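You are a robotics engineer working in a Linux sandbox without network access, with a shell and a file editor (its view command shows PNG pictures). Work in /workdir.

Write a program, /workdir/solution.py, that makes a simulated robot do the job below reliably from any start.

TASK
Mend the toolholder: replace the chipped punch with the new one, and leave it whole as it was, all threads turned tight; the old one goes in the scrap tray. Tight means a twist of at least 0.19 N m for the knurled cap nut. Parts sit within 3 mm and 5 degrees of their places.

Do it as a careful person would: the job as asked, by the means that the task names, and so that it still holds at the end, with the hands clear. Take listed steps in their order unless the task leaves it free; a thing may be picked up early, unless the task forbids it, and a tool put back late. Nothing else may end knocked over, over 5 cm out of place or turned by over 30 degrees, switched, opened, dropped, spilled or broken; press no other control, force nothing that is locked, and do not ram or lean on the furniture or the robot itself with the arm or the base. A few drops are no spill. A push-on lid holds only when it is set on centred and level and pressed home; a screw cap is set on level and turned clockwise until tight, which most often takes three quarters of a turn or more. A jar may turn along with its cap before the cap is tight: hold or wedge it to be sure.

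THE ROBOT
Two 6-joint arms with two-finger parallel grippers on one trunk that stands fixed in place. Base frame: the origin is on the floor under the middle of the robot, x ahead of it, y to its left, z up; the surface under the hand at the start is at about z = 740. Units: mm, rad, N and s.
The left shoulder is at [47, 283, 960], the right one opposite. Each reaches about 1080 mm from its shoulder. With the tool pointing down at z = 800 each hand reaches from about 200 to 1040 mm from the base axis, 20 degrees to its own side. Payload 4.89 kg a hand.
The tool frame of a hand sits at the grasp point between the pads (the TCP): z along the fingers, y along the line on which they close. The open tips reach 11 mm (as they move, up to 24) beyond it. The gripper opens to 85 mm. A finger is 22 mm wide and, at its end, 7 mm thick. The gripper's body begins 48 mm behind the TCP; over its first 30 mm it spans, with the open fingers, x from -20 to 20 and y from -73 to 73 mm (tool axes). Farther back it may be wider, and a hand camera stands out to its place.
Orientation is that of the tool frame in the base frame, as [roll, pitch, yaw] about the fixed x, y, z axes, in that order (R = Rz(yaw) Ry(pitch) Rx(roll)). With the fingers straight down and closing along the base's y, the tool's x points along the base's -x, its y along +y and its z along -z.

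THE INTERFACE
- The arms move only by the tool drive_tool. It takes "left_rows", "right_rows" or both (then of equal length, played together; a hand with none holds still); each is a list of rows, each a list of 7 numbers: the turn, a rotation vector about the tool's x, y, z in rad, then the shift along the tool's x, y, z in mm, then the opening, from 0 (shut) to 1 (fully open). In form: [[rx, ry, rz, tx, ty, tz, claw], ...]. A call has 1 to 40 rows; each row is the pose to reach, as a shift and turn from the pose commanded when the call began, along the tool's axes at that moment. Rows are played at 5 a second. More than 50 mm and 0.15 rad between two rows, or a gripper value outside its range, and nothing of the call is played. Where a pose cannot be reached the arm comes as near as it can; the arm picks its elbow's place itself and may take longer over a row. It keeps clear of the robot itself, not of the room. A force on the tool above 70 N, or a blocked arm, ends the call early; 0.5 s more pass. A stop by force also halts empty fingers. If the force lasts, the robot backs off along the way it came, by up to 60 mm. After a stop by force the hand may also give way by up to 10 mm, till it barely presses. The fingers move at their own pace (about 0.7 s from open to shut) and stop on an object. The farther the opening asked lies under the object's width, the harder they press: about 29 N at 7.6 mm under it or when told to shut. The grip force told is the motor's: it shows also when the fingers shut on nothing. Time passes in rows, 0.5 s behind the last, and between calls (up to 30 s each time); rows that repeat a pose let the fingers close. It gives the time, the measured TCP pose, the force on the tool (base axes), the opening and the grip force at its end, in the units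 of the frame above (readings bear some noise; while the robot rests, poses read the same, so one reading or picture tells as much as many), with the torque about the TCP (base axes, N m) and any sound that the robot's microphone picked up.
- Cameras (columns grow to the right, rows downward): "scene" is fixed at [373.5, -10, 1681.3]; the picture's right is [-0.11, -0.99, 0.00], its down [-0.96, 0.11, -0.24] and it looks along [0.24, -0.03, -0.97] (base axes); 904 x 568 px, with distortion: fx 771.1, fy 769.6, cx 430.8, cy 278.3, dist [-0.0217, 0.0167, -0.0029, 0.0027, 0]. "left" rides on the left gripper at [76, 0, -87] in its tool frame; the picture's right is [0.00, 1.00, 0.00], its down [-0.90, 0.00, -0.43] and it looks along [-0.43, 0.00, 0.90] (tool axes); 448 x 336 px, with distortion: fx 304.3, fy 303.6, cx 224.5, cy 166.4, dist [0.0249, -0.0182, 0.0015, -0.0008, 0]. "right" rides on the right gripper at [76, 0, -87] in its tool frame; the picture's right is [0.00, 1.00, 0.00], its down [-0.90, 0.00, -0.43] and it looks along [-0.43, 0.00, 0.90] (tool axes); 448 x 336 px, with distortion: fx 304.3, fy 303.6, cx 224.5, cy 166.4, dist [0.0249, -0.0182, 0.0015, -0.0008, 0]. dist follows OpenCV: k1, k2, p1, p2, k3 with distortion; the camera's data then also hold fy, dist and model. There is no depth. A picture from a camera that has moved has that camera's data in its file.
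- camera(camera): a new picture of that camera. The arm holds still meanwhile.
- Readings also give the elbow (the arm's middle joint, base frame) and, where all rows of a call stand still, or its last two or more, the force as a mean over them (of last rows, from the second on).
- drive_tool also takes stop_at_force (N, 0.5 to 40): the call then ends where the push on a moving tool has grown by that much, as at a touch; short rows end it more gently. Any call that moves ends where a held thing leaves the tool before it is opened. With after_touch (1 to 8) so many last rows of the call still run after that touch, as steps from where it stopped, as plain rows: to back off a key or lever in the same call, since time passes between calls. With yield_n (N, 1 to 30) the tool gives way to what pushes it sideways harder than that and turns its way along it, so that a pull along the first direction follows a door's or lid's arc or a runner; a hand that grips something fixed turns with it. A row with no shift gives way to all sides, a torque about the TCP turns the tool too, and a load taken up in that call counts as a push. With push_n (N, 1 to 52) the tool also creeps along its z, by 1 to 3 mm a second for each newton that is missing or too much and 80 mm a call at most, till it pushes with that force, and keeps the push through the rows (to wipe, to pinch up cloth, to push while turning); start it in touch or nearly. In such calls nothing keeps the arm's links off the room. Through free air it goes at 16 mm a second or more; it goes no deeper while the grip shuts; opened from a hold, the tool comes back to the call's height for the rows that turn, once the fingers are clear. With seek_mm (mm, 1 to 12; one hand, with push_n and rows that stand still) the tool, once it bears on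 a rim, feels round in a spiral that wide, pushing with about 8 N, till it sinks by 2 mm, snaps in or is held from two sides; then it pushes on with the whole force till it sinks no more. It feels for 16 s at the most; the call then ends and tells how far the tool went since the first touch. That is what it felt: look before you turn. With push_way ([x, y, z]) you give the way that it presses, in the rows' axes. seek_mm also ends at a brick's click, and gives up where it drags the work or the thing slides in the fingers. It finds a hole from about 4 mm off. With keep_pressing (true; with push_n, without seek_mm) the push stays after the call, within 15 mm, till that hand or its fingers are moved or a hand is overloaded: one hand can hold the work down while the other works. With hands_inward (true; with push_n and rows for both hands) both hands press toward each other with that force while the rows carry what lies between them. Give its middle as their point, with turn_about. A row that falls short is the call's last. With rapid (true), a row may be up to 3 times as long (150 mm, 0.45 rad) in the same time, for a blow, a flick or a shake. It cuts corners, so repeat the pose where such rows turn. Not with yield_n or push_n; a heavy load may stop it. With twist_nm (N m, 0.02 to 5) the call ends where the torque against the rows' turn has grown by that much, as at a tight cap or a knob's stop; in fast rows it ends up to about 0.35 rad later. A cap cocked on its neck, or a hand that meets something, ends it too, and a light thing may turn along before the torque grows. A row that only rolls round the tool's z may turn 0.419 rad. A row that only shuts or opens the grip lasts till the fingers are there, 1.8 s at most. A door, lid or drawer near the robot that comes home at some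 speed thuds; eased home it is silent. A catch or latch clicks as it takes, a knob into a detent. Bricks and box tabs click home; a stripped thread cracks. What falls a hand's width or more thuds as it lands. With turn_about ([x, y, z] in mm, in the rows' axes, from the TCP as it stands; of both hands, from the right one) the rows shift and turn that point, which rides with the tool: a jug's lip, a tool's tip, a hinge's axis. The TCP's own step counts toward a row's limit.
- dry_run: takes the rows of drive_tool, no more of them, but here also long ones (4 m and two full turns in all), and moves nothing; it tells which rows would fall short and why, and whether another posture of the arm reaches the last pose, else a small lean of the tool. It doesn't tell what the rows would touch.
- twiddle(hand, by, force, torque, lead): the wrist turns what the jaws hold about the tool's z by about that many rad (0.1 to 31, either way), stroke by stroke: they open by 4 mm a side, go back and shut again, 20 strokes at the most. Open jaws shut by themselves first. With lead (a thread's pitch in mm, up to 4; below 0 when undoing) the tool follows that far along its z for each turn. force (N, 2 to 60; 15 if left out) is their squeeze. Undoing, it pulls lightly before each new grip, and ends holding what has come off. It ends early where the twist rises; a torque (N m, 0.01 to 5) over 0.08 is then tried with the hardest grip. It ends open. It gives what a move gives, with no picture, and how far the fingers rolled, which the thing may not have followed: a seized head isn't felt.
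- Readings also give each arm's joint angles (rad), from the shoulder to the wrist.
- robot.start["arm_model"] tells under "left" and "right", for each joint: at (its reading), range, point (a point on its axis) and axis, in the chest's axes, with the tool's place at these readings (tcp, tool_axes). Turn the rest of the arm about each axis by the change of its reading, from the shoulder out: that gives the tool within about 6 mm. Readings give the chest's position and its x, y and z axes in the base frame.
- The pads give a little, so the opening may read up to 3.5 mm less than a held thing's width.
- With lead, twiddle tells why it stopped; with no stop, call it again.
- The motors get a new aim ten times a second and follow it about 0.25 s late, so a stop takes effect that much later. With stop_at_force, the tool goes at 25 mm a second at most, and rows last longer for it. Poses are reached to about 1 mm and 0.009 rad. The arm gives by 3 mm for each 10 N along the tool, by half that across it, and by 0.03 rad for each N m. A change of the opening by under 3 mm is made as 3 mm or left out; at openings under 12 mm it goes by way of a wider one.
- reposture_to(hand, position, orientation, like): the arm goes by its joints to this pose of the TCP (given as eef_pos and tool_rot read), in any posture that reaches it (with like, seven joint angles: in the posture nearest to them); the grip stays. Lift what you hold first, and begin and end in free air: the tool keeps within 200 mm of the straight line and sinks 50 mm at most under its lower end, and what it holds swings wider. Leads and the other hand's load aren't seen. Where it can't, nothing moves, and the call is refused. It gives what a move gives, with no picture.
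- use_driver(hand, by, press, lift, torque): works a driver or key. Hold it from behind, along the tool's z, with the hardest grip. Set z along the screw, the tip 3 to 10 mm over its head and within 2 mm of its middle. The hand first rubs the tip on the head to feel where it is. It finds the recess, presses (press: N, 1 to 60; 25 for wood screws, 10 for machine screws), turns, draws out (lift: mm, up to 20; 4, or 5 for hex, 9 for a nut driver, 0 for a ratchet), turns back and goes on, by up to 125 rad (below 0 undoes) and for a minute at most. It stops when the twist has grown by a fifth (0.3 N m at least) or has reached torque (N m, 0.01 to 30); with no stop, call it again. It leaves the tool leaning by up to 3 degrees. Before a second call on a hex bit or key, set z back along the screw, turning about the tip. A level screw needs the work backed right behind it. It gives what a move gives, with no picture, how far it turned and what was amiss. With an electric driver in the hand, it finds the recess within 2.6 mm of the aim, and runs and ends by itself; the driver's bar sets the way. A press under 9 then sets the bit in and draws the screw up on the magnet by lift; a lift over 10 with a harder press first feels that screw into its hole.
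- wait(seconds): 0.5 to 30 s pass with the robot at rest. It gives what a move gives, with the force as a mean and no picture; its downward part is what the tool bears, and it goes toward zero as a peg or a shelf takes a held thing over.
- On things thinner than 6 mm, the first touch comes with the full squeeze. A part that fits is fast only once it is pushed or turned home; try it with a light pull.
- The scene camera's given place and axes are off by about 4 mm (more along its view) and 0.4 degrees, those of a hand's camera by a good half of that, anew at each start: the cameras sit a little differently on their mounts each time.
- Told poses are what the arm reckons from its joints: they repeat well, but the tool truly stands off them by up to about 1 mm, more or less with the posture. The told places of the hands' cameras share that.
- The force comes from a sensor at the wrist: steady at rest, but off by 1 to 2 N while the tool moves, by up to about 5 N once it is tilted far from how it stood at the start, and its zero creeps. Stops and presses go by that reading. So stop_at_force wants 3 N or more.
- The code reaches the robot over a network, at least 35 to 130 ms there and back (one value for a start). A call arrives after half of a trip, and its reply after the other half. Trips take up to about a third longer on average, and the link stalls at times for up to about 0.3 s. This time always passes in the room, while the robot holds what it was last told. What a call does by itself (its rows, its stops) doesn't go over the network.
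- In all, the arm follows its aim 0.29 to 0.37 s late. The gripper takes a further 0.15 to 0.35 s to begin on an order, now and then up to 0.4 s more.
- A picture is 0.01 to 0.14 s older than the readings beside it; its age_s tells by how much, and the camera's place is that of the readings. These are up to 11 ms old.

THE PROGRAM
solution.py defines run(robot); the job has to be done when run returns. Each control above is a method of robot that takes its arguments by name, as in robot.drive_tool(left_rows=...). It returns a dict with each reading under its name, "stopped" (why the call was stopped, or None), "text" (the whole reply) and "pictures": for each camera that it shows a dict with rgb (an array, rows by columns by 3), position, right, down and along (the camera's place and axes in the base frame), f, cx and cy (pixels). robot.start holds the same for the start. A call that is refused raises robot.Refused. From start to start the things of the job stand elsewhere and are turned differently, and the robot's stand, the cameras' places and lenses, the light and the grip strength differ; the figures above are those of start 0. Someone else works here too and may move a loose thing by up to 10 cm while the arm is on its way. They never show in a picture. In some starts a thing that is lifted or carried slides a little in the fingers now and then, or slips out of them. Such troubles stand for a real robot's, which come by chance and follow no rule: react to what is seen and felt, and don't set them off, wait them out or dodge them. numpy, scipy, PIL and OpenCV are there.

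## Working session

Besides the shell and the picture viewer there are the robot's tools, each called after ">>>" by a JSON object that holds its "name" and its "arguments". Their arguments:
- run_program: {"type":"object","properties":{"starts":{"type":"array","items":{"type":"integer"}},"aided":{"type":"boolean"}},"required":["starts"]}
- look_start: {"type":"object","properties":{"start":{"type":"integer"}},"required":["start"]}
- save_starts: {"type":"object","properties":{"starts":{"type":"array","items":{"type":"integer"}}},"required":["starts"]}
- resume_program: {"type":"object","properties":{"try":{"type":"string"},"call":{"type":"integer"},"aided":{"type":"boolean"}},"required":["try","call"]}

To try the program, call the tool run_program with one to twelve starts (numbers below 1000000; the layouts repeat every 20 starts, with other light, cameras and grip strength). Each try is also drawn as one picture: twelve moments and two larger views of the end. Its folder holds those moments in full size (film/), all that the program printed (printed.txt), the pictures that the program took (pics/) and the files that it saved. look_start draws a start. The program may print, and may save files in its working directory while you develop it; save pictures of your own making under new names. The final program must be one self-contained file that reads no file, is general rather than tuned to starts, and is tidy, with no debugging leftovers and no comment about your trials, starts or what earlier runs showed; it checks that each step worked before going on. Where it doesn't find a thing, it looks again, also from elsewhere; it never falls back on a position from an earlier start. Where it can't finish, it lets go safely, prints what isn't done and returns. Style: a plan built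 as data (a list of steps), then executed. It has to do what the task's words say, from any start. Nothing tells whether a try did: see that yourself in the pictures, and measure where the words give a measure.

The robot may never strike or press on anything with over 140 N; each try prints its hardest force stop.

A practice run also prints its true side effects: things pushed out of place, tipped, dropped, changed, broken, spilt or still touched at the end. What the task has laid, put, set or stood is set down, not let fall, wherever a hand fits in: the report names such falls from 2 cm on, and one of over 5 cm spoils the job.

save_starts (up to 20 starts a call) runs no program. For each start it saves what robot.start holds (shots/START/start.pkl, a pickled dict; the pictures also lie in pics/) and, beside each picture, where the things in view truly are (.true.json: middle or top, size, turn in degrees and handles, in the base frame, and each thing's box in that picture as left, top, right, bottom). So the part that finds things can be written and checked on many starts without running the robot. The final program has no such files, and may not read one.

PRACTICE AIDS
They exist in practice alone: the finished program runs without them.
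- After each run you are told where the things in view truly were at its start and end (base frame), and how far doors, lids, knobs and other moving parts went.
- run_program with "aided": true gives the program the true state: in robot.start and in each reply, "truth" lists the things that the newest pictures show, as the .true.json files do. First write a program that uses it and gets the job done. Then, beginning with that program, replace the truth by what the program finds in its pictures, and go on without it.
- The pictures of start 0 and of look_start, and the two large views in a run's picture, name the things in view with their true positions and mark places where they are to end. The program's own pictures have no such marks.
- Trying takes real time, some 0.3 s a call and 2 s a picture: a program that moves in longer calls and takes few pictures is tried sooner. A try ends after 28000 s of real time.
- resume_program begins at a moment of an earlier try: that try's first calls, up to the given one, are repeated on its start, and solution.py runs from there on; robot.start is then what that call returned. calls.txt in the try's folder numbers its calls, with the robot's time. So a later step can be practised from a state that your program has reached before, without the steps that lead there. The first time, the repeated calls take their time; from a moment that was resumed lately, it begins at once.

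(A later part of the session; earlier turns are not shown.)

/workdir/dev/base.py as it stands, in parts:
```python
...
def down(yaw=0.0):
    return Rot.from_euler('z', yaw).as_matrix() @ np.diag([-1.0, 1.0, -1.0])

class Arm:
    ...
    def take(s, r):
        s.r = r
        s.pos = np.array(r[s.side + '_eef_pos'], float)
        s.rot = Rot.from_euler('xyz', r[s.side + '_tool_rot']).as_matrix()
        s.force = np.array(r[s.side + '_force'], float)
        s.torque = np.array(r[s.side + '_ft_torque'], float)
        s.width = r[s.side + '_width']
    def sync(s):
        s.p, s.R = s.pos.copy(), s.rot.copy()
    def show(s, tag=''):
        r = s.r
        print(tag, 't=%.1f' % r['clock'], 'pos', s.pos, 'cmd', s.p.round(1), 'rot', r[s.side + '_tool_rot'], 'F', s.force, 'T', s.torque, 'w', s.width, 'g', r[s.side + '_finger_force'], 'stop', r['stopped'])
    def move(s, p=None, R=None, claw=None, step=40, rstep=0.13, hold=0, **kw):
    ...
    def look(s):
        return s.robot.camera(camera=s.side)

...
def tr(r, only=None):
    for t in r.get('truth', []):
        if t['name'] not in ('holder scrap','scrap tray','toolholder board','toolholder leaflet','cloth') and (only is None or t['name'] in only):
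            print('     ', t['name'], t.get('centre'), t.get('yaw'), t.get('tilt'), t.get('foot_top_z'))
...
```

View /workdir/dev/z.png

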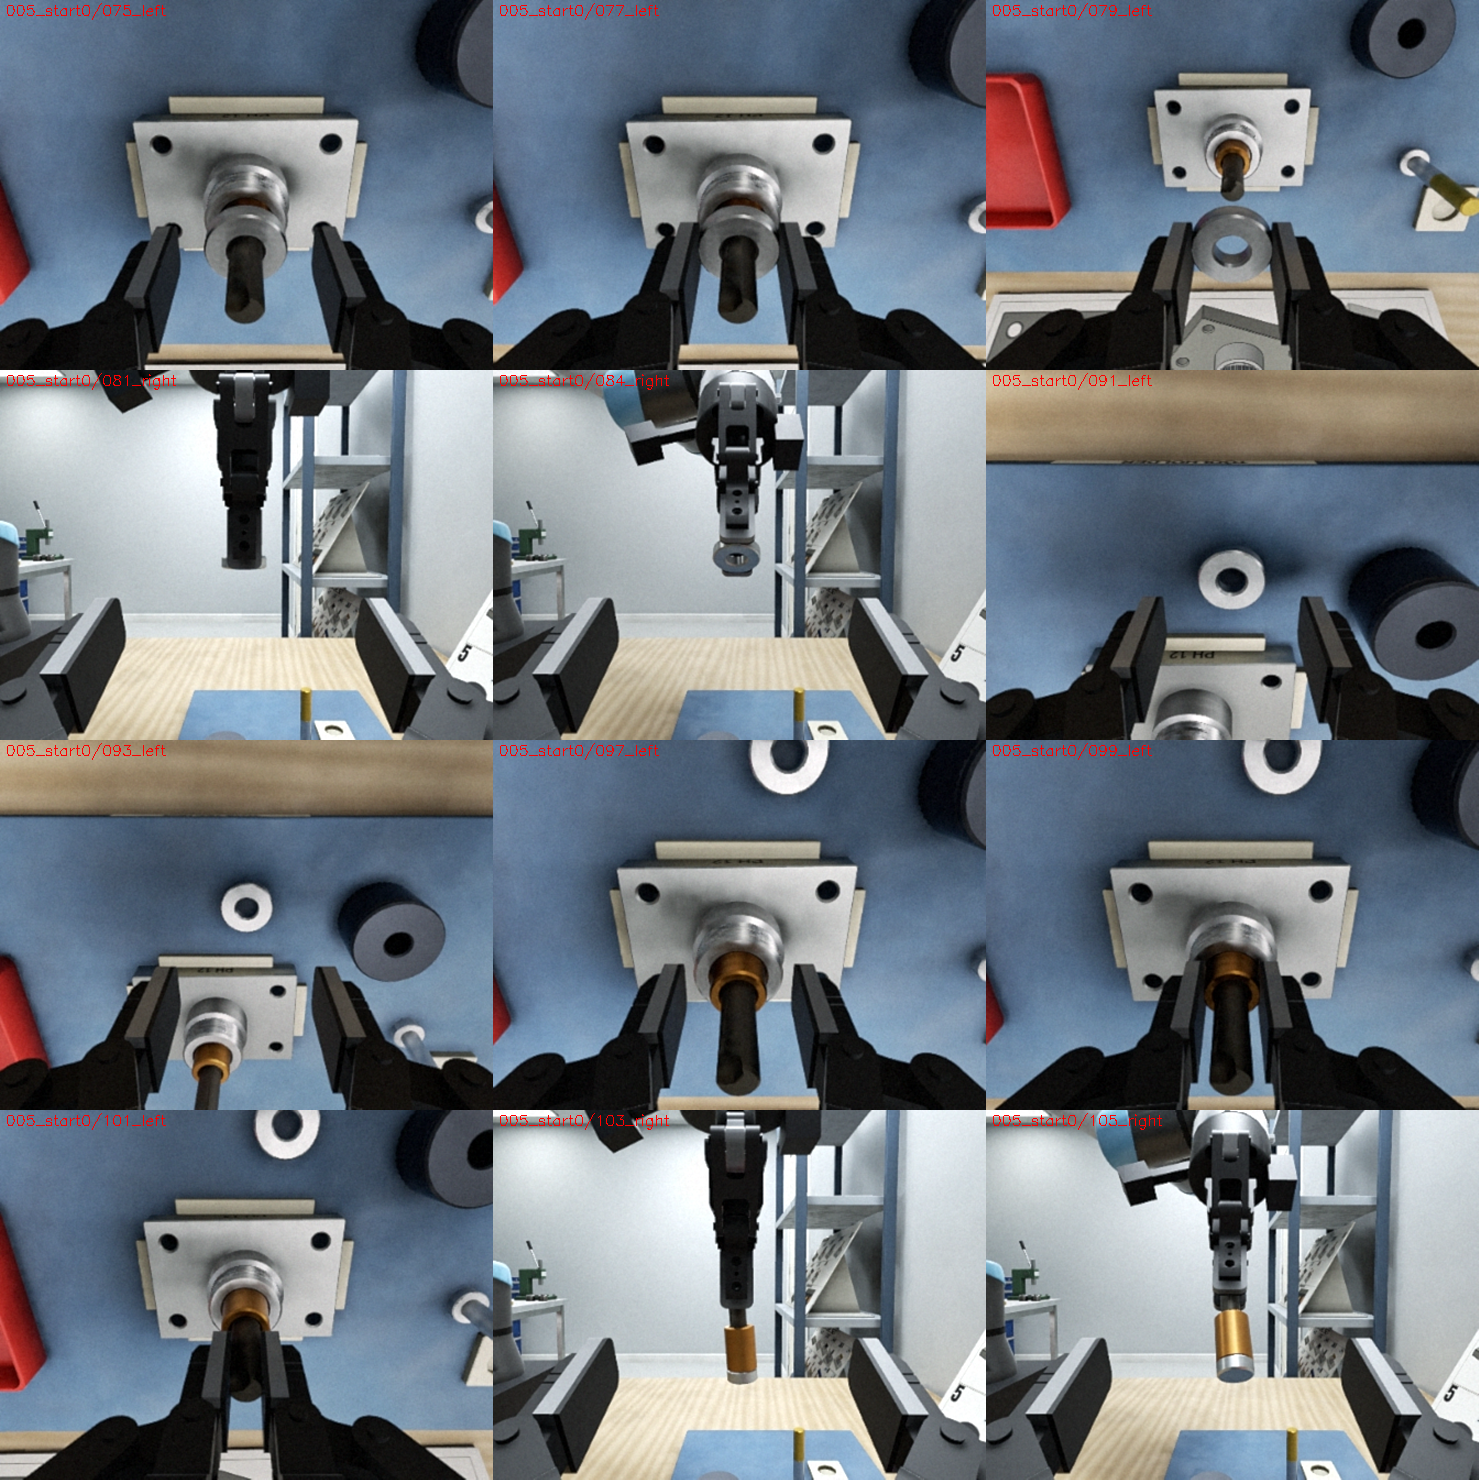

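View /workdir/dev/z2.png

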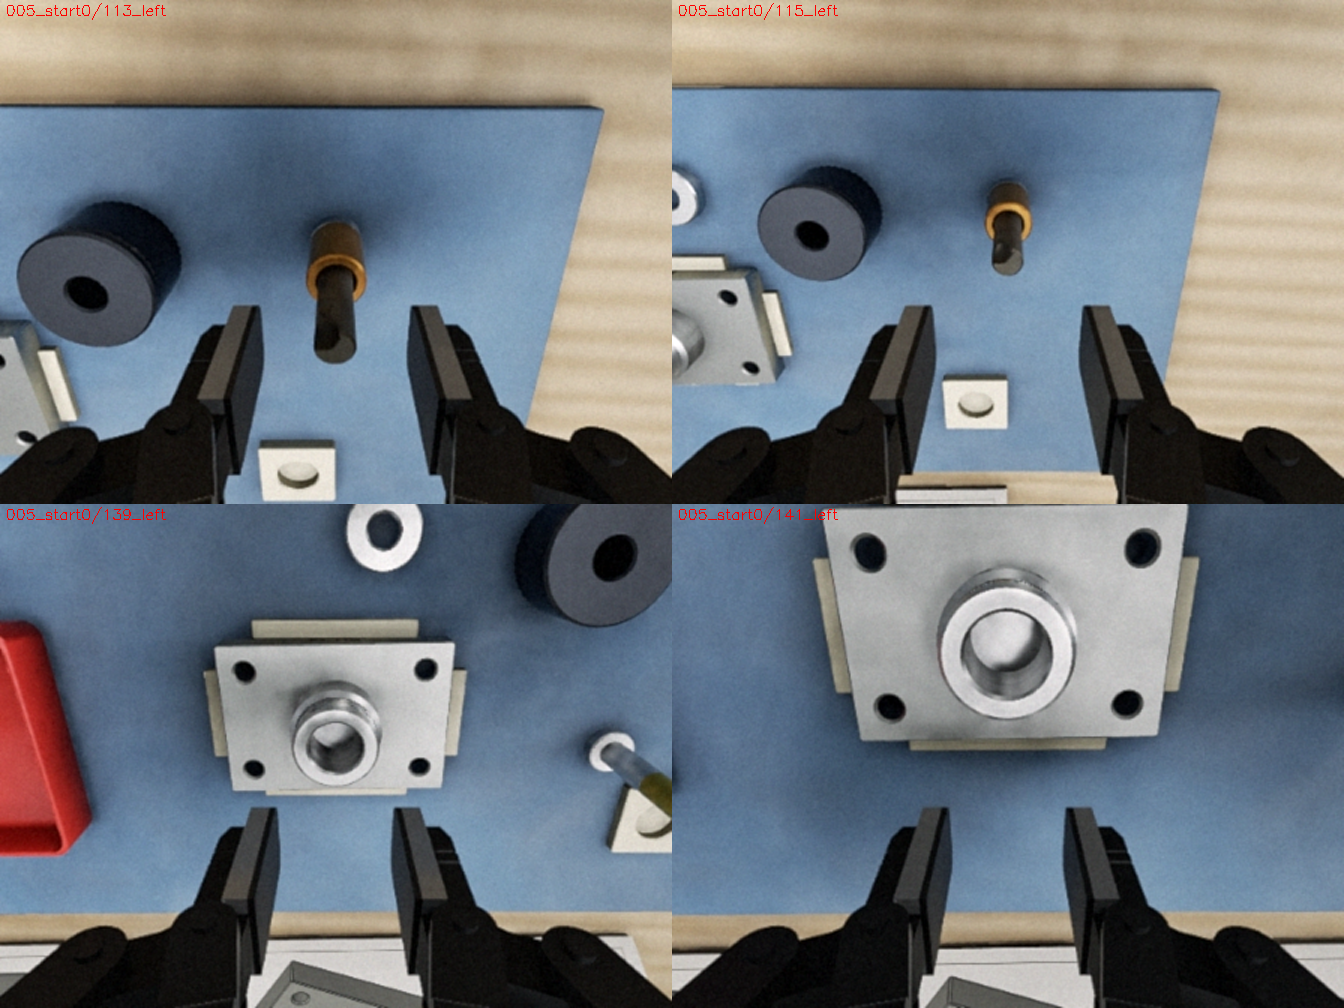

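```bash
cd /workdir; cat > dev/e4.py <<'E'
def run(robot):
    L = Arm(robot, 'left')
    def go(p, R=None, **k):
        L.sync(); L.move(p, down() if R is None else R, **k)
        print('  err', (L.pos - p).round(2), (Rot.from_matrix(L.rot @ (down() if R is None else R).T).as_rotvec()*1000).round(1), L.force, L.r['clock'])
    rng = np.random.default_rng(0)
    for k in range(4):
        p = np.array([600, 50, 930.]) + rng.uniform(-60, 60, 3)
        R = down(rng.uniform(-1, 1))
        print('target', k)
        for j in range(4): go(p, R)
        L.sync(); L.move(hold=5); print('  held', (L.pos - p).round(2))
        for j in range(3):
            p = p - [0, 0, 10]; go(p, R, step=4, stop_at_force=5)
    print('steps')
    for d in (0.2, 0.2, 0.2, 0.2, -0.2, -0.2, -0.2, -0.2, -0.2, -0.2):
        p0 = L.pos.copy(); L.sync(); L.move(L.p + [d, 0, 0]); print(d, (L.pos - p0).round(2))
    r = robot.dry_run(left_rows=[[0,0,0,-600,0,0,1]]); print(r)
    r = robot.dry_run(left_rows=[[0,0,0,-60,0,0,1]]); print(r)
    go(np.array([610, 10, 880.])); go(np.array([610, 10, 820.]), down(-2.6)); go(np.array([610, 10, 820.]), down(-2.6)); L.show()
    print(L.r["left joints allow a turn about the tool's z of"], L.r['left_joint angles'])
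    L.sync(); L.move(claw=41/85, hold=4); L.show()
    for k in range(6):
        r = robot.drive_tool(left_rows=[[0,0,-0.02,0,0,0,41/85]]); L.take(r); L.show('small')
    tr(L.look(), ['knurled cap nut'])
    for s in range(6):
        rows = [[0, 0, -0.4*k, 0, 0, -1.5*0.4*k/6.283, 41/85] for k in range(1, 14)]
        try:
            r = robot.drive_tool(left_rows=rows); L.take(r); L.show('stroke')
        except robot.Refused as e:
            print('refused', e); return
        r = robot.drive_tool(left_rows=[[0,0,0,0,0,-1.5,41/85]]*3); L.take(r); L.show('pull')
        tr(L.look(), ['knurled cap nut', 'toolholder'])
        r = robot.drive_tool(left_rows=[[0,0,0,0,0,1.5,41/85]]); 
        r = robot.drive_tool(left_rows=[[0,0,0,0,0,0,58/85]]); L.take(r); L.show('open')
        r = robot.drive_tool(left_rows=[[0, 0, 0.4*k, 0, 0, 0, 58/85] for k in range(1, 14)]); L.take(r); L.show('back')
        r = robot.drive_tool(left_rows=[[0,0,0,0,0,0,41/85]]); L.take(r); L.show('shut')
E
cat dev/base.py dev/e4.py > solution.py
```

```text
(no output)
```

>>> {"name": "run_program", "arguments": {"starts": [0], "aided": true}}

```text
start 0: the program ran to its end; ended at 138 s after 97 calls; force stops 0; side effects: holder nut is still touched; picture: runs/006_start0/film.png
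truly, at the start (base frame, mm): punch middle [629.0, 145.0, 789.0], turned 171.0 degrees; knurled cap nut middle [610.0, 10.0, 805.0], turned -90.0 degrees; chipped punch middle [610.0, 10.0, 807.0], turned -90.0 degrees; holder scrap top [620.0, -185.0, 756.0], turned -90.0 degrees; scrap tray middle [620.0, -185.0, 766.0], turned -90.0 degrees; toolholder middle [610.0, 10.0, 774.0], turned -90.0 degrees; toolholder board middle [610.0, 10.0, 749.0], turned -90.0 degrees; toolholder leaflet middle [866.0, -9.0, 873.0], turned -89.0 degrees
truly, at the end (base frame, mm): punch middle [629.0, 145.0, 789.0], turned 171.0 degrees; thrust washer middle [610.0, 11.0, 812.0], turned -90.0 degrees; knurled cap nut middle [610.0, 11.0, 811.0], turned -101.0 degrees; chipped punch middle [610.0, 11.0, 807.0], turned -90.0 degrees; holder scrap top [620.0, -185.0, 756.0], turned -90.0 degrees; toolholder middle [610.0, 11.0, 774.0], turned -90.0 degrees; toolholder board middle [610.0, 10.0, 749.0], turned -90.0 degrees; scrap tray middle [620.0, -185.0, 766.0], turned -90.0 degrees; toolholder leaflet middle [866.0, -9.0, 873.0], turned -89.0 degrees
 pos [610.7  10.  825.2] cmd [609.6   9.8 819.9] rot [3.14, -0.01, -0.518] F [-1.4 -5.3 -2.6] T [ 0.05 -0.39 -0.02] w 48.3 g 28.4 stop None
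      knurled cap nut [610.0, 11.0, 810.0] 23.0 0 [793.0, 826.0]
      toolholder [610.0, 11.0, 774.0] -90.0 0 [752.0, 796.0]
open t=109.4 pos [609.9  11.1 824.8] cmd [609.6   9.8 819.9] rot [3.138, -0.004, -0.524] F [-0.9 -0.3  0.5] T [ 0.06 -0.13  0.  ] w 57.9 g 0.1 stop None
back t=112.7 pos [610.3  11.5 824.6] cmd [609.6   9.8 819.9] rot [3.133, 0.002, 0.56] F [0.  0.8 0.2] T [-0.12 -0.01  0.  ] w 57.9 g 0.1 stop None
shut t=114.5 pos [610.5  11.4 825.2] cmd [609.6   9.8 819.9] rot [3.133, 0.002, 0.562] F [-0.5  0.9  0. ] T [-0.13 -0.1   0.  ] w 48.8 g 28.6 stop None
stroke t=117.9 pos [611.   10.4 826.1] cmd [609.6   9.8 819.9] rot [3.136, -0.009, -0.516] F [ 1.8 -2.4 -1.2] T [-0.23 -0.2   0.01] w 48.8 g 28.7 stop None
pull t=119.2 pos [610.7  10.5 826.4] cmd [609.6   9.8 819.9] rot [3.136, -0.007, -0.516] F [ 0.3 -2.4 -2.2] T [-0.16 -0.14  0.01] w 48.8 g 28.4 stop None
      knurled cap nut [610.0, 11.0, 811.0] -39.0 0 [795.0, 828.0]
      toolholder [610.0, 11.0, 774.0] -90.0 0 [752.0, 796.0]
open t=121.3 pos [610.6  11.5 825.8] cmd [609.6   9.8 819.9] rot [3.136, -0.007, -0.525] F [-0.6  1.1 -0.5] T [-0.14 -0.11  0.01] w 57.9 g 0.0 stop None
back t=124.5 pos [610.4  11.8 825.9] cmd [609.6   9.8 819.9] rot [3.135, 0.005, 0.56] F [-1.3  0.9  0.2] T [-0.13 -0.17  0.  ] w 57.9 g 0.2 stop None
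shut t=126.6 pos [610.5  11.7 826. ] cmd [609.6   9.8 819.9] rot [3.135, 0.005, 0.56] F [-0.6  0.7  0.6] T [-0.1  -0.09  0.  ] w 48.8 g 29.0 stop None
stroke t=129.9 pos [610.4  10.4 826.7] cmd [609.6   9.8 819.9] rot [3.136, -0.007, -0.52] F [-1.4 -2.  -0.3] T [-0.13 -0.25 -0.01] w 48.8 g 28.3 stop None
pull t=131.1 pos [610.4  10.3 827.7] cmd [609.6   9.8 819.9] rot [3.136, -0.007, -0.52] F [-1.1 -2.6 -0.7] T [-0.18 -0.2  -0.01] w 48.8 g 28.6 stop None
      knurled cap nut [610.0, 11.0, 812.0] -101.0 1 [795.0, 829.0]
      toolholder [610.0, 11.0, 774.0] -90.0 0 [752.0, 796.0]
open t=133.3 pos [610.6  11.5 826.9] cmd [609.6   9.8 819.9] rot [3.136, -0.007, -0.52] F [-1.   0.3 -0.4] T [-0.04 -0.16 -0.01] w 58.4 g 0.1 stop None
back t=136.5 pos [610.7  11.3 827.2] cmd [609.6   9.8 819.9] rot [3.136, 0.005, 0.558] F [-0.6  0.   0.1] T [-0.01 -0.11  0.01] w 58.4 g 0.0 stop None
shut t=138.4 pos [610.7  11.3 827.2] cmd [609.6   9.8 819.9] rot [3.138, 0.007, 0.559] F [-0.8 -0.2  0.2] T [ 0.05 -0.13  0.01] w 48.8 g 28.7 stop None
```

```bash
cd /workdir; cut -c1-400 runs/006_start0/printed.txt | sed 's/cmd \[[^]]*\]//'
```

```text
target 0
  err [-0.24  0.43  0.28] [ 4.2  1.  -0.7] [-1.5  0.4  0.2] 2.5
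  err [ 0.46 -0.17 -0.02] [-6.2  0.1  1.3] [-1.4  0.6  0. ] 3.3
  err [ 0.36 -0.17 -0.12] [ 0.9 -1.3  1.4] [-1.   0.6  0.3] 4.2
  err [-0.84 -0.27 -0.12] [ 0.9 -1.3  1.4] [-1.1  0.1  0.1] 5.0
  held [-0.74 -0.27 -0.02]
  err [ 0.36 -0.17 -0.32] [ 0.9 -1.3  1.4] [-0.4  0.1  0.3] 8.1
  err [-0.34  0.93  0.48] [ 0.9 -1.3 -6.6] [-1.1  0.1  0.6] 9.4
  err [-0.44 -0.27 -0.22] [2.6 8.6 2.4] [-0.7  0.5  0.3] 10.7
target 1
  err [-0.59  0.27 -0.3 ] [-5.5 -1.6 -2.4] [-1.3 -0.2  0.3] 13.5
  err [ 0.71  0.27 -0.4 ] [ 4.1 -0.2 -1.4] [-1.5  0.2 -0.2] 14.3
  err [-0.49  0.17  0.1 ] [-5.   2.   6.6] [-1.6  0.8 -0.6] 15.2
  err [ 0.61 -0.23  0.3 ] [ 4.1 -0.2 -1.4] [-1.5  0.5 -0.3] 16.1
  held [ 0.51 -0.23  0.2 ]
  err [-0.09  0.07 -0.4 ] [ 4.1 -0.2 -1.4] [-0.2  0.2 -0.8] 19.2
  err [-0.19 -0.13  0.5 ] [-6.4 -6.5 -1.4] [-0.4  0.1  0.8] 20.4
  err [-0.09 -0.33  0.4 ] [ 4.1 -0.2 -2.4] [-0.2  0.2 -0.2] 21.7
target 2
  err [ 0.17  0.29 -1.  ] [-0.3  4.1  2.9] [ 0.   0.8 -0.8] 24.7
  err [0.17 0.29 0.2 ] [-0.3  4.1  4.9] [-0.2  1.  -0.5] 25.6
  err [-0.13 -0.81  0.2 ] [-2.2 -5.7 -4.1] [-0.3  0.5 -0.2] 26.4
  err [0.07 0.09 0.3 ] [-2.2 -5.7 -4.1] [-0.3  0.6 -0.3] 27.3
  held [0.07 0.09 0.3 ]
  err [-0.13  0.29 -0.2 ] [-0.9  1.3  4.9] [-0.3 -0.2  0.4] 30.4
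  err [ 0.27  0.39 -0.3 ] [-0.9  1.3 -4.1] [-0.6  0.1 -0.3] 31.6
  err [-0.33 -0.81  0.5 ] [0.8 2.4 4.9] [-1.8  0.   0.4] 32.9
target 3
  err [-0.09 -0.13 -0.96] [ 5.3  1.  -3.9] [ 0.3  0.5 -0.1] 34.2
  err [0.21 0.47 0.24] [ 2.5  0.6 -1.9] [0.  0.6 0.3] 35.0
  err [0.21 0.27 0.34] [-6.9  0.2  6.1] [0.  0.4 0. ] 35.9
  err [0.01 0.17 0.34] [ 2.5  0.6 -3.9] [-0.2  0.7 -0.4] 36.7
  held [0.11 0.17 0.34]
  err [ 0.11  0.17 -0.06] [ 2.5  0.6 -3.9] [-1.3  0.6  0. ] 39.8
  err [-0.79 -0.53 -0.46] [2.5 0.6 5.1] [-0.5  1.1  0.3] 41.1
  err [0.61 0.37 0.04] [-6.3  1.  -2.9] [-0.4  0.2  0.4] 42.3
steps
0.2 [-0.1 -0.3  0.2]
0.2 [0. 0. 0.]
0.2 [0. 0. 0.]
0.2 [ 1.   0.  -0.1]
-0.2 [-0.1  0.   0. ]
-0.2 [-0.7  0.   0.1]
-0.2 [0. 0. 0.]
-0.2 [-0.1  0.   0.1]
-0.2 [0.1 0.  0. ]
-0.2 [-0.1  0.   0. ]
{'stopped': None, 'text': 'left hand would fall short: row 1 (row 1: joint 3 at its end (1 is at the shoulder); short by 420.0 mm and 0.0 rad; no clear posture reaches the last pose from here)', 'left hand would fall short': 'row 1 (row 1: joint 3 at its end (1 is at the shoulder); short by 420.0 mm and 0.0 rad; no clear posture reaches the last pose from here)', 'truth': [{'name': 'punch', 'centr
{'stopped': None, 'text': 'every row is in reach', 'every row is in reach': '', 'truth': [{'name': 'punch', 'centre': [629.0, 145.0, 789.0], 'size': [21.0, 21.0, 74.0], 'yaw': 171.0, 'tilt': 0, 'foot_top_z': [752.0, 826.0]}, {'name': 'knurled cap nut', 'centre': [610.0, 10.0, 805.0], 'size': [49.0, 49.0, 33.0], 'yaw': -90.0, 'tilt': 0, 'foot_top_z': [788.0, 821.0]}, {'name': 'chipped punch', 'cent
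  err [ 0.  -0.2 -0.1] [ 1.6 -4.   7.6] [-0.2  0.8  1.1] 52.8
  err [-0.3 -0.2 -0.2] [ 2.1  3.6 -5.6] [-1.4  0.4  1. ] 57.7
  err [-0.4 -0.2 -0.1] [ 1.2 -5.1  4.4] [-1.   0.8  0.5] 58.5
 t=58.5 pos [609.6   9.8 819.9]  rot [3.14, -0.005, 0.546] F [-1.   0.8  0.5] T [-0.13 -0.16  0.  ] w 85.1 g 0.2 stop None
[0.873, -5.061] [0.445, 0.654, 0.0, 1.562, 2.22, 1.574, -2.15]
 t=61.0 pos [609.5   9.9 820. ]  rot [3.14, -0.005, 0.546] F [-1.1  0.8  0.6] T [-0.1  -0.17 -0.01] w 48.8 g 28.2 stop None
small t=61.8 pos [609.6  10.  820. ]  rot [3.138, 0.0, 0.557] F [-1.   1.3  0.5] T [-0.05 -0.13 -0.21] w 48.8 g 28.4 stop None
small t=62.7 pos [609.5  10.  820. ]  rot [3.14, 0.0, 0.574] F [-1.9  0.7  0.5] T [-0.06 -0.21 -0.35] w 48.8 g 28.1 stop None
small t=63.5 pos [609.5  10.  820. ]  rot [3.14, 0.0, 0.59] F [-1.6  0.8  0.6] T [-0.05 -0.21 -0.35] w 48.8 g 28.9 stop None
small t=64.4 pos [609.5   9.9 820. ]  rot [3.14, 0.0, 0.614] F [-1.1  0.4  0.6] T [-0.02 -0.17 -0.33] w 48.8 g 28.4 stop None
small t=65.2 pos [609.5   9.9 820. ]  rot [3.14, 0.0, 0.632] F [-0.9  0.1  0.6] T [ 0.03 -0.12 -0.34] w 48.8 g 28.4 stop None
small t=66.1 pos [609.5   9.9 820. ]  rot [3.14, 0.0, 0.651] F [-0.8  0.3  0. ] T [ 0.01 -0.13 -0.34] w 48.8 g 28.6 stop None
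      knurled cap nut [610.0, 10.0, 805.0] -84.0 0 [788.0, 821.0]
stroke t=69.4 pos [609.7  10.1 821.1]  rot [3.14, -0.006, -0.518] F [-3.4 -3.9 -0.6] T [-0.11 -0.18 -0.04] w 48.8 g 27.8 stop None
pull t=70.7 pos [609.8  10.1 821.1]  rot [3.14, -0.004, -0.516] F [-3.3 -2.8 -2. ] T [-0.01 -0.21  0.  ] w 48.8 g 28.7 stop None
      knurled cap nut [610.0, 10.0, 806.0] -151.0 0 [790.0, 823.0]
      toolholder [610.0, 10.0, 774.0] -89.0 0 [752.0, 796.0]
open t=72.8 pos [610.8  10.8 821.2]  rot [3.14, -0.004, -0.524] F [-1.2  0.5 -0.5] T [-0.07 -0.18  0.01] w 58.4 g 0.0 stop None
back t=76.2 pos [610.5  10.9 821.6]  rot [3.136, 0.005, 0.562] F [-0.8  0.9  0.3] T [-0.09 -0.12  0.01] w 58.4 g 0.1 stop None
shut t=78.0 pos [610.6  10.7 821.7]  rot [3.135, 0.005, 0.56] F [-1.  -2.5  0.5] T [-0.08 -0.18  0.02] w 48.8 g 28.4 stop None
stroke t=81.3 pos [610.6   9.7 822.8]  rot [3.14, -0.005, -0.52] F [-0.2 -4.4 -0.2] T [ 0.05 -0.21 -0.05] w 48.8 g 28.0 stop None
pull t=82.6 pos [610.4   9.8 822.8]  rot [3.14, -0.005, -0.52] F [-0.4 -5.7 -2.8] T [ 0.05 -0.19 -0.04] w 48.8 g 28.5 stop None
      knurled cap nut [610.0, 10.0, 807.0] 147.0 0 [791.0, 824.0]
      toolholder [610.0, 10.0, 774.0] -90.0 0 [752.0, 796.0]
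open t=85.3 pos [610.4   9.7 822.8]  rot [3.14, -0.005, -0.518] F [-0.6  0.3  0.1] T [-0.06 -0.07 -0.01] w 58.4 g 0.1 stop None
back t=88.6 pos [610.8  11.6 822.7]  rot [3.135, 0.003, 0.562] F [-1.  -0.3 -0.1] T [ 0.04 -0.13  0.  ] w 58.4 g 0.1 stop None
shut t=90.5 pos [611.   11.3 822.8]  rot [3.135, 0.003, 0.56] F [-0.6 -0.5  0.2] T [ 0.05 -0.11  0.01] w 48.8 g 28.6 stop None
stroke t=93.7 pos [610.4   9.6 823.7]  rot [3.136, -0.008, -0.518] F [ 1.7 -5.  -1.2] T [ 0.07 -0.3  -0.05] w 48.8 g 28.3 stop None
pull t=95.0 pos [610.5   9.6 823.7]  rot [3.136, -0.008, -0.517] F [-0.4 -6.1 -3.1] T [ 0.12 -0.32 -0.03] w 48.8 g 28.2 stop None
      knurled cap nut [610.0, 11.0, 809.0] 84.0 0 [792.0, 825.0]
      toolholder [610.0, 11.0, 774.0] -90.0 0 [752.0, 796.0]
open t=97.6 pos [610.5   9.5 823.8]  rot [3.138, -0.009, -0.515] F [-0.8 -0.2  0.3] T [ 0.03 -0.13 -0.01] w 58.4 g 0.1 stop None
back t=100.8 pos [610.4  11.2 824. ]  rot [3.138, 0.002, 0.557] F [-1.   1.2 -0.3] T [-0.15 -0.15  0.02] w 58.4 g 0.0 stop None
shut t=102.8 pos [610.4  11.3 824.1]  rot [3.14, 0.002, 0.557] F [-0.8  0.9  0.1] T [-0.12 -0.1   0.02] w 48.3 g 28.9 stop None
stroke t=106.0 pos [610.7  10.  825.2]  rot [3.14, -0.01, -0.518] F [ 0.4 -3.9 -0.2] T [ 0.   -0.3  -0.04] w 48.3 g 28.2 stop None
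pull t=107.3 pos [610.7  10.  825.2]  rot [3.14, -0.01, -0.518] F [-1.4 -5.3 -2.6] T [ 0.05 -0.39 -0.02] w 48.3 g 28.4 stop None
      knurled cap nut [610.0, 11.0, 810.0] 23.0 0 [793.0, 826.0]
      toolholder [610.0, 11.0, 774.0] -90.0 0 [752.0, 796.0]
open t=109.4 pos [609.9  11.1 824.8]  rot [3.138, -0.004, -0.524] F [-0.9 -0.3  0.5] T [ 0.06 -0.13  0.  ] w 57.9 g 0.1 stop None
back t=112.7 pos [610.3  11.5 824.6]  rot [3.133, 0.002, 0.56] F [0.  0.8 0.2] T [-0.12 -0.01  0.  ] w 57.9 g 0.1 stop None
shut t=114.5 pos [610.5  11.4 825.2]  rot [3.133, 0.002, 0.562] F [-0.5  0.9  0. ] T [-0.13 -0.1   0.  ] w 48.8 g 28.6 stop None
stroke t=117.9 pos [611.   10.4 826.1]  rot [3.136, -0.009, -0.516] F [ 1.8 -2.4 -1.2] T [-0.23 -0.2   0.01] w 48.8 g 28.7 stop None
pull t=119.2 pos [610.7  10.5 826.4]  rot [3.136, -0.007, -0.516] F [ 0.3 -2.4 -2.2] T [-0.16 -0.14  0.01] w 48.8 g 28.4 stop None
      knurled cap nut [610.0, 11.0, 811.0] -39.0 0 [795.0, 828.0]
      toolholder [610.0, 11.0, 774.0] -90.0 0 [752.0, 796.0]
open t=121.3 pos [610.6  11.5 825.8]  rot [3.136, -0.007, -0.525] F [-0.6  1.1 -0.5] T [-0.14 -0.11  0.01] w 57.9 g 0.0 stop None
back t=124.5 pos [610.4  11.8 825.9]  rot [3.135, 0.005, 0.56] F [-1.3  0.9  0.2] T [-0.13 -0.17  0.  ] w 57.9 g 0.2 stop None
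shut t=126.6 pos [610.5  11.7 826. ]  rot [3.135, 0.005, 0.56] F [-0.6  0.7  0.6] T [-0.1  -0.09  0.  ] w 48.8 g 29.0 stop None
stroke t=129.9 pos [610.4  10.4 826.7]  rot [3.136, -0.007, -0.52] F [-1.4 -2.  -0.3] T [-0.13 -0.25 -0.01] w 48.8 g 28.3 stop None
pull t=131.1 pos [610.4  10.3 827.7]  rot [3.136, -0.007, -0.52] F [-1.1 -2.6 -0.7] T [-0.18 -0.2  -0.01] w 48.8 g 28.6 stop None
      knurled cap nut [610.0, 11.0, 812.0] -101.0 1 [795.0, 829.0]
      toolholder [610.0, 11.0, 774.0] -90.0 0 [752.0, 796.0]
open t=133.3 pos [610.6  11.5 826.9]  rot [3.136, -0.007, -0.52] F [-1.   0.3 -0.4] T [-0.04 -0.16 -0.01] w 58.4 g 0.1 stop None
back t=136.5 pos [610.7  11.3 827.2]  rot [3.136, 0.005, 0.558] F [-0.6  0.   0.1] T [-0.01 -0.11  0.01] w 58.4 g 0.0 stop None
shut t=138.4 pos [610.7  11.3 827.2]  rot [3.138, 0.007, 0.559] F [-0.8 -0.2  0.2] T [ 0.05 -0.13  0.01] w 48.8 g 28.7 stop None
```

```bash
cd /workdir; cat > dev/motion.py <<'E'
import math
import numpy as np
import cv2
from scipy.spatial.transform import Rotation as Rot

UP = np.array([0.0, 0.0, 1.0])
FINGERS_DOWN = np.diag([-1.0, 1.0, -1.0])
FULL_OPEN = 85.0
WRIST_LIMIT = 2.95


def pose(position, rotation):
    matrix = np.eye(4)
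    matrix[:3, :3], matrix[:3, 3] = rotation, position
    return matrix


def moved(frame, shift):
    return pose(frame[:3, 3] + shift, frame[:3, :3])


def turn(axis, angle):
    return Rot.from_euler(axis, angle).as_matrix()


def reach_of_tips(opening):
    return float(np.interp(opening, [0, 12, 21, 31, 40, 49, 65, 85], [23.8, 24.2, 23.9, 23.4, 22.3, 20.9, 17.5, 10.6]))


class Arm:
    def __init__(self, robot, side):
        self.robot, self.side = robot, side
        self.sign = 1 if side == 'left' else -1
        self.read(robot.start)
        self.aim = self.pose.copy()
        self.opening = min(self.width, FULL_OPEN)

    def read(self, reply):
        side = self.side
        self.reply = reply
        self.pose = pose(reply[side + '_eef_pos'], Rot.from_euler('xyz', reply[side + '_tool_rot']).as_matrix())
        self.force = np.array(reply.get(side + '_mean force', reply[side + '_force']), float)
        self.twist = reply[side + '_ft_torque'][2]
        self.width = reply[side + '_width']
        self.stopped = reply['stopped']

    def bearing(self, frame):
        wrist = frame[:3, 3] - 242 * frame[:3, 2] - [60, 420 * self.sign, 960]
        across = math.hypot(wrist[0], wrist[1])
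        return math.atan2(wrist[1], wrist[0]) + self.sign * math.asin(min(1.0, 134 / across))

    def wrist_angles(self, frame):
        bearing = self.bearing(frame)
        local = turn('z', -bearing) @ frame[:3, :3] @ FINGERS_DOWN
        return np.array([bearing, *Rot.from_matrix(local).as_euler('YXZ')])

    def line(self, start, goal, step=45.0, angle=0.14):
        a, b = self.wrist_angles(start), self.wrist_angles(goal)
        swing = np.abs(b - a)[1:3].sum() + abs(b[0] + b[3] - a[0] - a[3])
        count = max(1, math.ceil(np.linalg.norm(goal[:3, 3] - start[:3, 3]) / step), math.ceil(swing / angle))
        frames = []
        for share in np.arange(1, count + 1) / count:
            w = a + share * (b - a)
            rotation = turn('z', w[0]) @ Rot.from_euler('YXZ', w[1:]).as_matrix() @ FINGERS_DOWN
            frames.append(pose(start[:3, 3] + share * (goal[:3, 3] - start[:3, 3]), rotation))
        return frames

    def play(self, frames, free=False, **options):
        for first in range(0, len(frames), 40):
            part, start = frames[first:first + 40], self.aim
            rows = []
            for frame in part:
                step = np.linalg.inv(start) @ frame
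                rows.append([*Rot.from_matrix(step[:3, :3]).as_rotvec(), *step[:3, 3], self.opening / FULL_OPEN])
            self.read(self.robot.drive_tool(**{self.side + '_rows': np.array(rows).tolist()}, **options))
            self.aim = part[-1].copy()
            if self.stopped and "row's line" in self.stopped:
                way = part[-1][:3, 3] - start[:3, 3]
                share = (self.pose[:3, 3] - start[:3, 3]) @ way / max(way @ way, 1e-9)
                self.aim[:3, 3] = start[:3, 3] + share * way
            elif self.stopped or 'push_n' in options:
                self.aim = self.pose.copy()
            if self.stopped:
                return False
        if free:
            error = Rot.from_matrix(self.pose[:3, :3] @ self.aim[:3, :3].T).as_rotvec()
            self.aim = pose(self.aim[:3, 3] + 0.25 * (self.pose[:3, 3] - self.aim[:3, 3]),
                            Rot.from_rotvec(0.25 * error).as_matrix() @ self.aim[:3, :3])
        return True

    def go(self, *goals, step=45.0, free=True, **options):
        frames = [self.aim]
        for goal in goals:
            frames += self.line(frames[-1], goal, step)
        return self.play(frames[1:], free, **options)

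    def jaws(self, opening):
        self.opening = float(np.clip(opening, 0, FULL_OPEN))
        self.play([self.aim])

    def roll(self, angle, rise=0.0, step=0.4, **options):
        while abs(angle) > 1e-6:
            part = angle / math.ceil(abs(angle) / 6.2)
            count = math.ceil(abs(part) / step)
            rows = [[0, 0, -part * k / count, 0, 0, -rise * part / angle * k / count, self.opening / FULL_OPEN] for k in range(1, count + 1)]
            start = self.aim
            self.read(self.robot.drive_tool(**{self.side + '_rows': rows}, **options))
            self.aim = start @ pose([0, 0, -rise * part / angle], turn('z', -part))
            if self.stopped or 'push_n' in options:
                self.aim = self.pose.copy()
                return
            rise -= rise * part / angle
            angle -= part
E
cat > dev/e5.py <<'E'
import pickle
LOG = []
NAMES = {'punch':'new','chipped punch':'old','knurled cap nut':'nut','thrust washer':'washer','clamping sleeve':'sleeve','toolholder':'holder','scrap tray':'tray'}
TRUE = {}
def upd(r):
    for t in r.get('truth', []):
        if t['name'] in NAMES: TRUE[NAMES[t['name']]] = t
def dn(p, yaw=0.): return pose(p, turn('z', yaw) @ FINGERS_DOWN)
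def run(robot):
    try: job(robot)
    finally: pickle.dump(LOG, open('log.pkl', 'wb'))
def job(robot):
    A = Arm(robot, 'left'); B = Arm(robot, 'right'); upd(robot.start)
    def show(tag): print(tag, 't=%.0f' % A.reply['clock'], A.pose[:3, 3], 'e', (A.pose - A.aim)[:3, 3].round(1), 'F', A.force, 'tw', A.twist, 'w', A.width, (A.stopped or '')[:90])
    def look(tag, part=None, cam='left'):
        r = robot.camera(camera=cam); upd(r)
        LOG.append(dict(tag=tag, cam=cam, pic=r['pictures'][cam], pose=A.pose.copy(), width=A.width, truth=dict(TRUE), seen=[t['name'] for t in r['truth']]))
        if part in TRUE:
            t = TRUE[part]; print('   ', tag, part, t['centre'], 'tilt', t['tilt'], 'in hand', (np.linalg.inv(A.pose) @ [*t['centre'], 1])[:3].round(1))
    H = np.array(TRUE['holder']['centre']); H[2] = 752
    B.go(dn([450, -520, 1080]))
    b = A.bearing(dn(H + [0, 0, 100]))
    for off, yaw in (([0, 0, 230], 0), ([0, 0, 140], b + 1.9), ([20, 0, 140], b), ([0, 0, 140], b - 1.9)):
        A.go(dn(H + off, yaw)); look('calib')
    look('scene', cam='scene')
    # unscrew
    A.opening = 60
    A.go(dn(H + [0, 0, 110], b - 2.85), dn(H + [0, 0, 66], b - 2.85)); show('at nut')
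    z = 66
    for k in range(5):
        A.jaws(41); A.roll(5.7, 1.5 * 5.7 / 6.283); show('stroke')
        if k < 4:
            A.jaws(58); A.roll(-5.7)
    D = dict(nut=49, washer=31, sleeve=21, old=12, new=12)
    HT = dict(nut=33, washer=8, sleeve=30, old=74, new=74)
    GZ = dict(nut=30, washer=25, sleeve=44, old=66, new=66)
    SEAT = dict(nut=36, washer=56, sleeve=26, old=18, new=18)
    PARK = dict(nut=H + [-85, 90, 0], washer=H + [-90, 10, 0], sleeve=H + [-90, -60, 0], old=H + [10, -170, 4])
    def held(n): return abs(A.width - D[n]) < 2.5
    def out(n):
        g = GZ[n]
        if n != 'nut':
            A.opening = D[n] + 14
            A.go(dn(H + [0, 0, 135])); look('stack')
            A.go(dn(H + [0, 0, SEAT[n] + g]), step=25); A.jaws(D[n] - 7.7)
        look('gripped', n)
        top = 52 if n == 'old' else 100
        A.go(pose(H + [0, 0, top + g], A.aim[:3, :3]), stop_at_force=10); show('lifted ' + n); look('lifted', n)
        if not held(n): return False
        P = PARK[n]
        A.go(dn([*P[:2], 752 + top + g]), dn(P + [0, 0, g + 6])); show('carried'); look('carried', n)
        if not held(n): return False
        A.go(dn(P + [0, 0, g - 4]), step=2, stop_at_force=4, free=False); show('down')
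        A.jaws(D[n] + 14); A.go(dn(P + [0, 0, 130])); look('parked', n)
        return True
    def back(n):
        g = GZ[n]
        P = np.array(TRUE[n]['centre']); P[2] = 752
        A.opening = D[n] + 20
        A.go(dn(P + [0, 0, 135])); look('find', n)
        P = np.array(TRUE[n]['centre']); P[2] = 752
        A.go(dn(P + [0, 0, 125], 1.0)); look('find', n)
        P = np.array(TRUE[n]['centre']); P[2] = 752
        A.go(dn(P + [0, 0, 125]), dn(P + [0, 0, g]), step=30); A.jaws(D[n] - 7.7); look('gripped', n)
        top = 52 if n == 'new' else 100
        A.go(dn(P + [0, 0, g + top])); show('lifted ' + n)
        if not held(n): look('lost', n); return False
        A.go(dn(H + [0, 0, g + top])); show('hover'); look('hover', n)
        if not held(n): return False
        A.go(dn(H + [0, 0, g + SEAT[n] - 3]), step=4, stop_at_force=6, free=False); show('in, off by %.1f' % (A.pose[2, 3] - 752 - g - SEAT[n])); look('inserted', n)
        if n != 'nut':
            A.jaws(D[n] + 14); A.go(dn(H + [0, 0, 135])); look('stack', n)
        return True
    for f, n in ((out, 'nut'), (out, 'washer'), (out, 'sleeve'), (out, 'old'), (back, 'new'), (back, 'sleeve'), (back, 'washer'), (back, 'nut')):
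        for attempt in range(3):
            if f(n): break
            print('LOST', n); A.jaws(D[n] + 14); A.go(moved(A.aim, [0, 0, 900 - A.aim[2, 3]])); look('lost', n); look('scene', n, 'scene')
            if TRUE[n]['tilt'] > 5 or (f is out and np.linalg.norm(np.array(TRUE[n]['centre'][:2]) - H[:2]) > 5) or n == 'nut' and f is out: return
    A.jaws(58); A.roll(b + 2.85); A.go(dn(A.aim[:3, 3], b + 2.85))
    for k in range(7):
        A.jaws(41); z0 = A.aim[2, 3]
        A.roll(-5.7, 0, step=0.3, push_n=4, twist_nm=0.15); show('stroke')
        look('screwing', 'nut')
        if A.stopped: break
        A.jaws(58); A.go(dn([*H[:2], A.aim[2, 3]], b - 2.85)); A.roll(5.7)
    for k in range(12):
        A.roll(-0.03); show('tight')
        if A.twist > 0.4: break
    A.jaws(70); A.go(moved(A.aim, [0, 0, 80])); look('end', 'nut')
E
cat dev/motion.py dev/e5.py > solution.py
```

```text
(no output)
```

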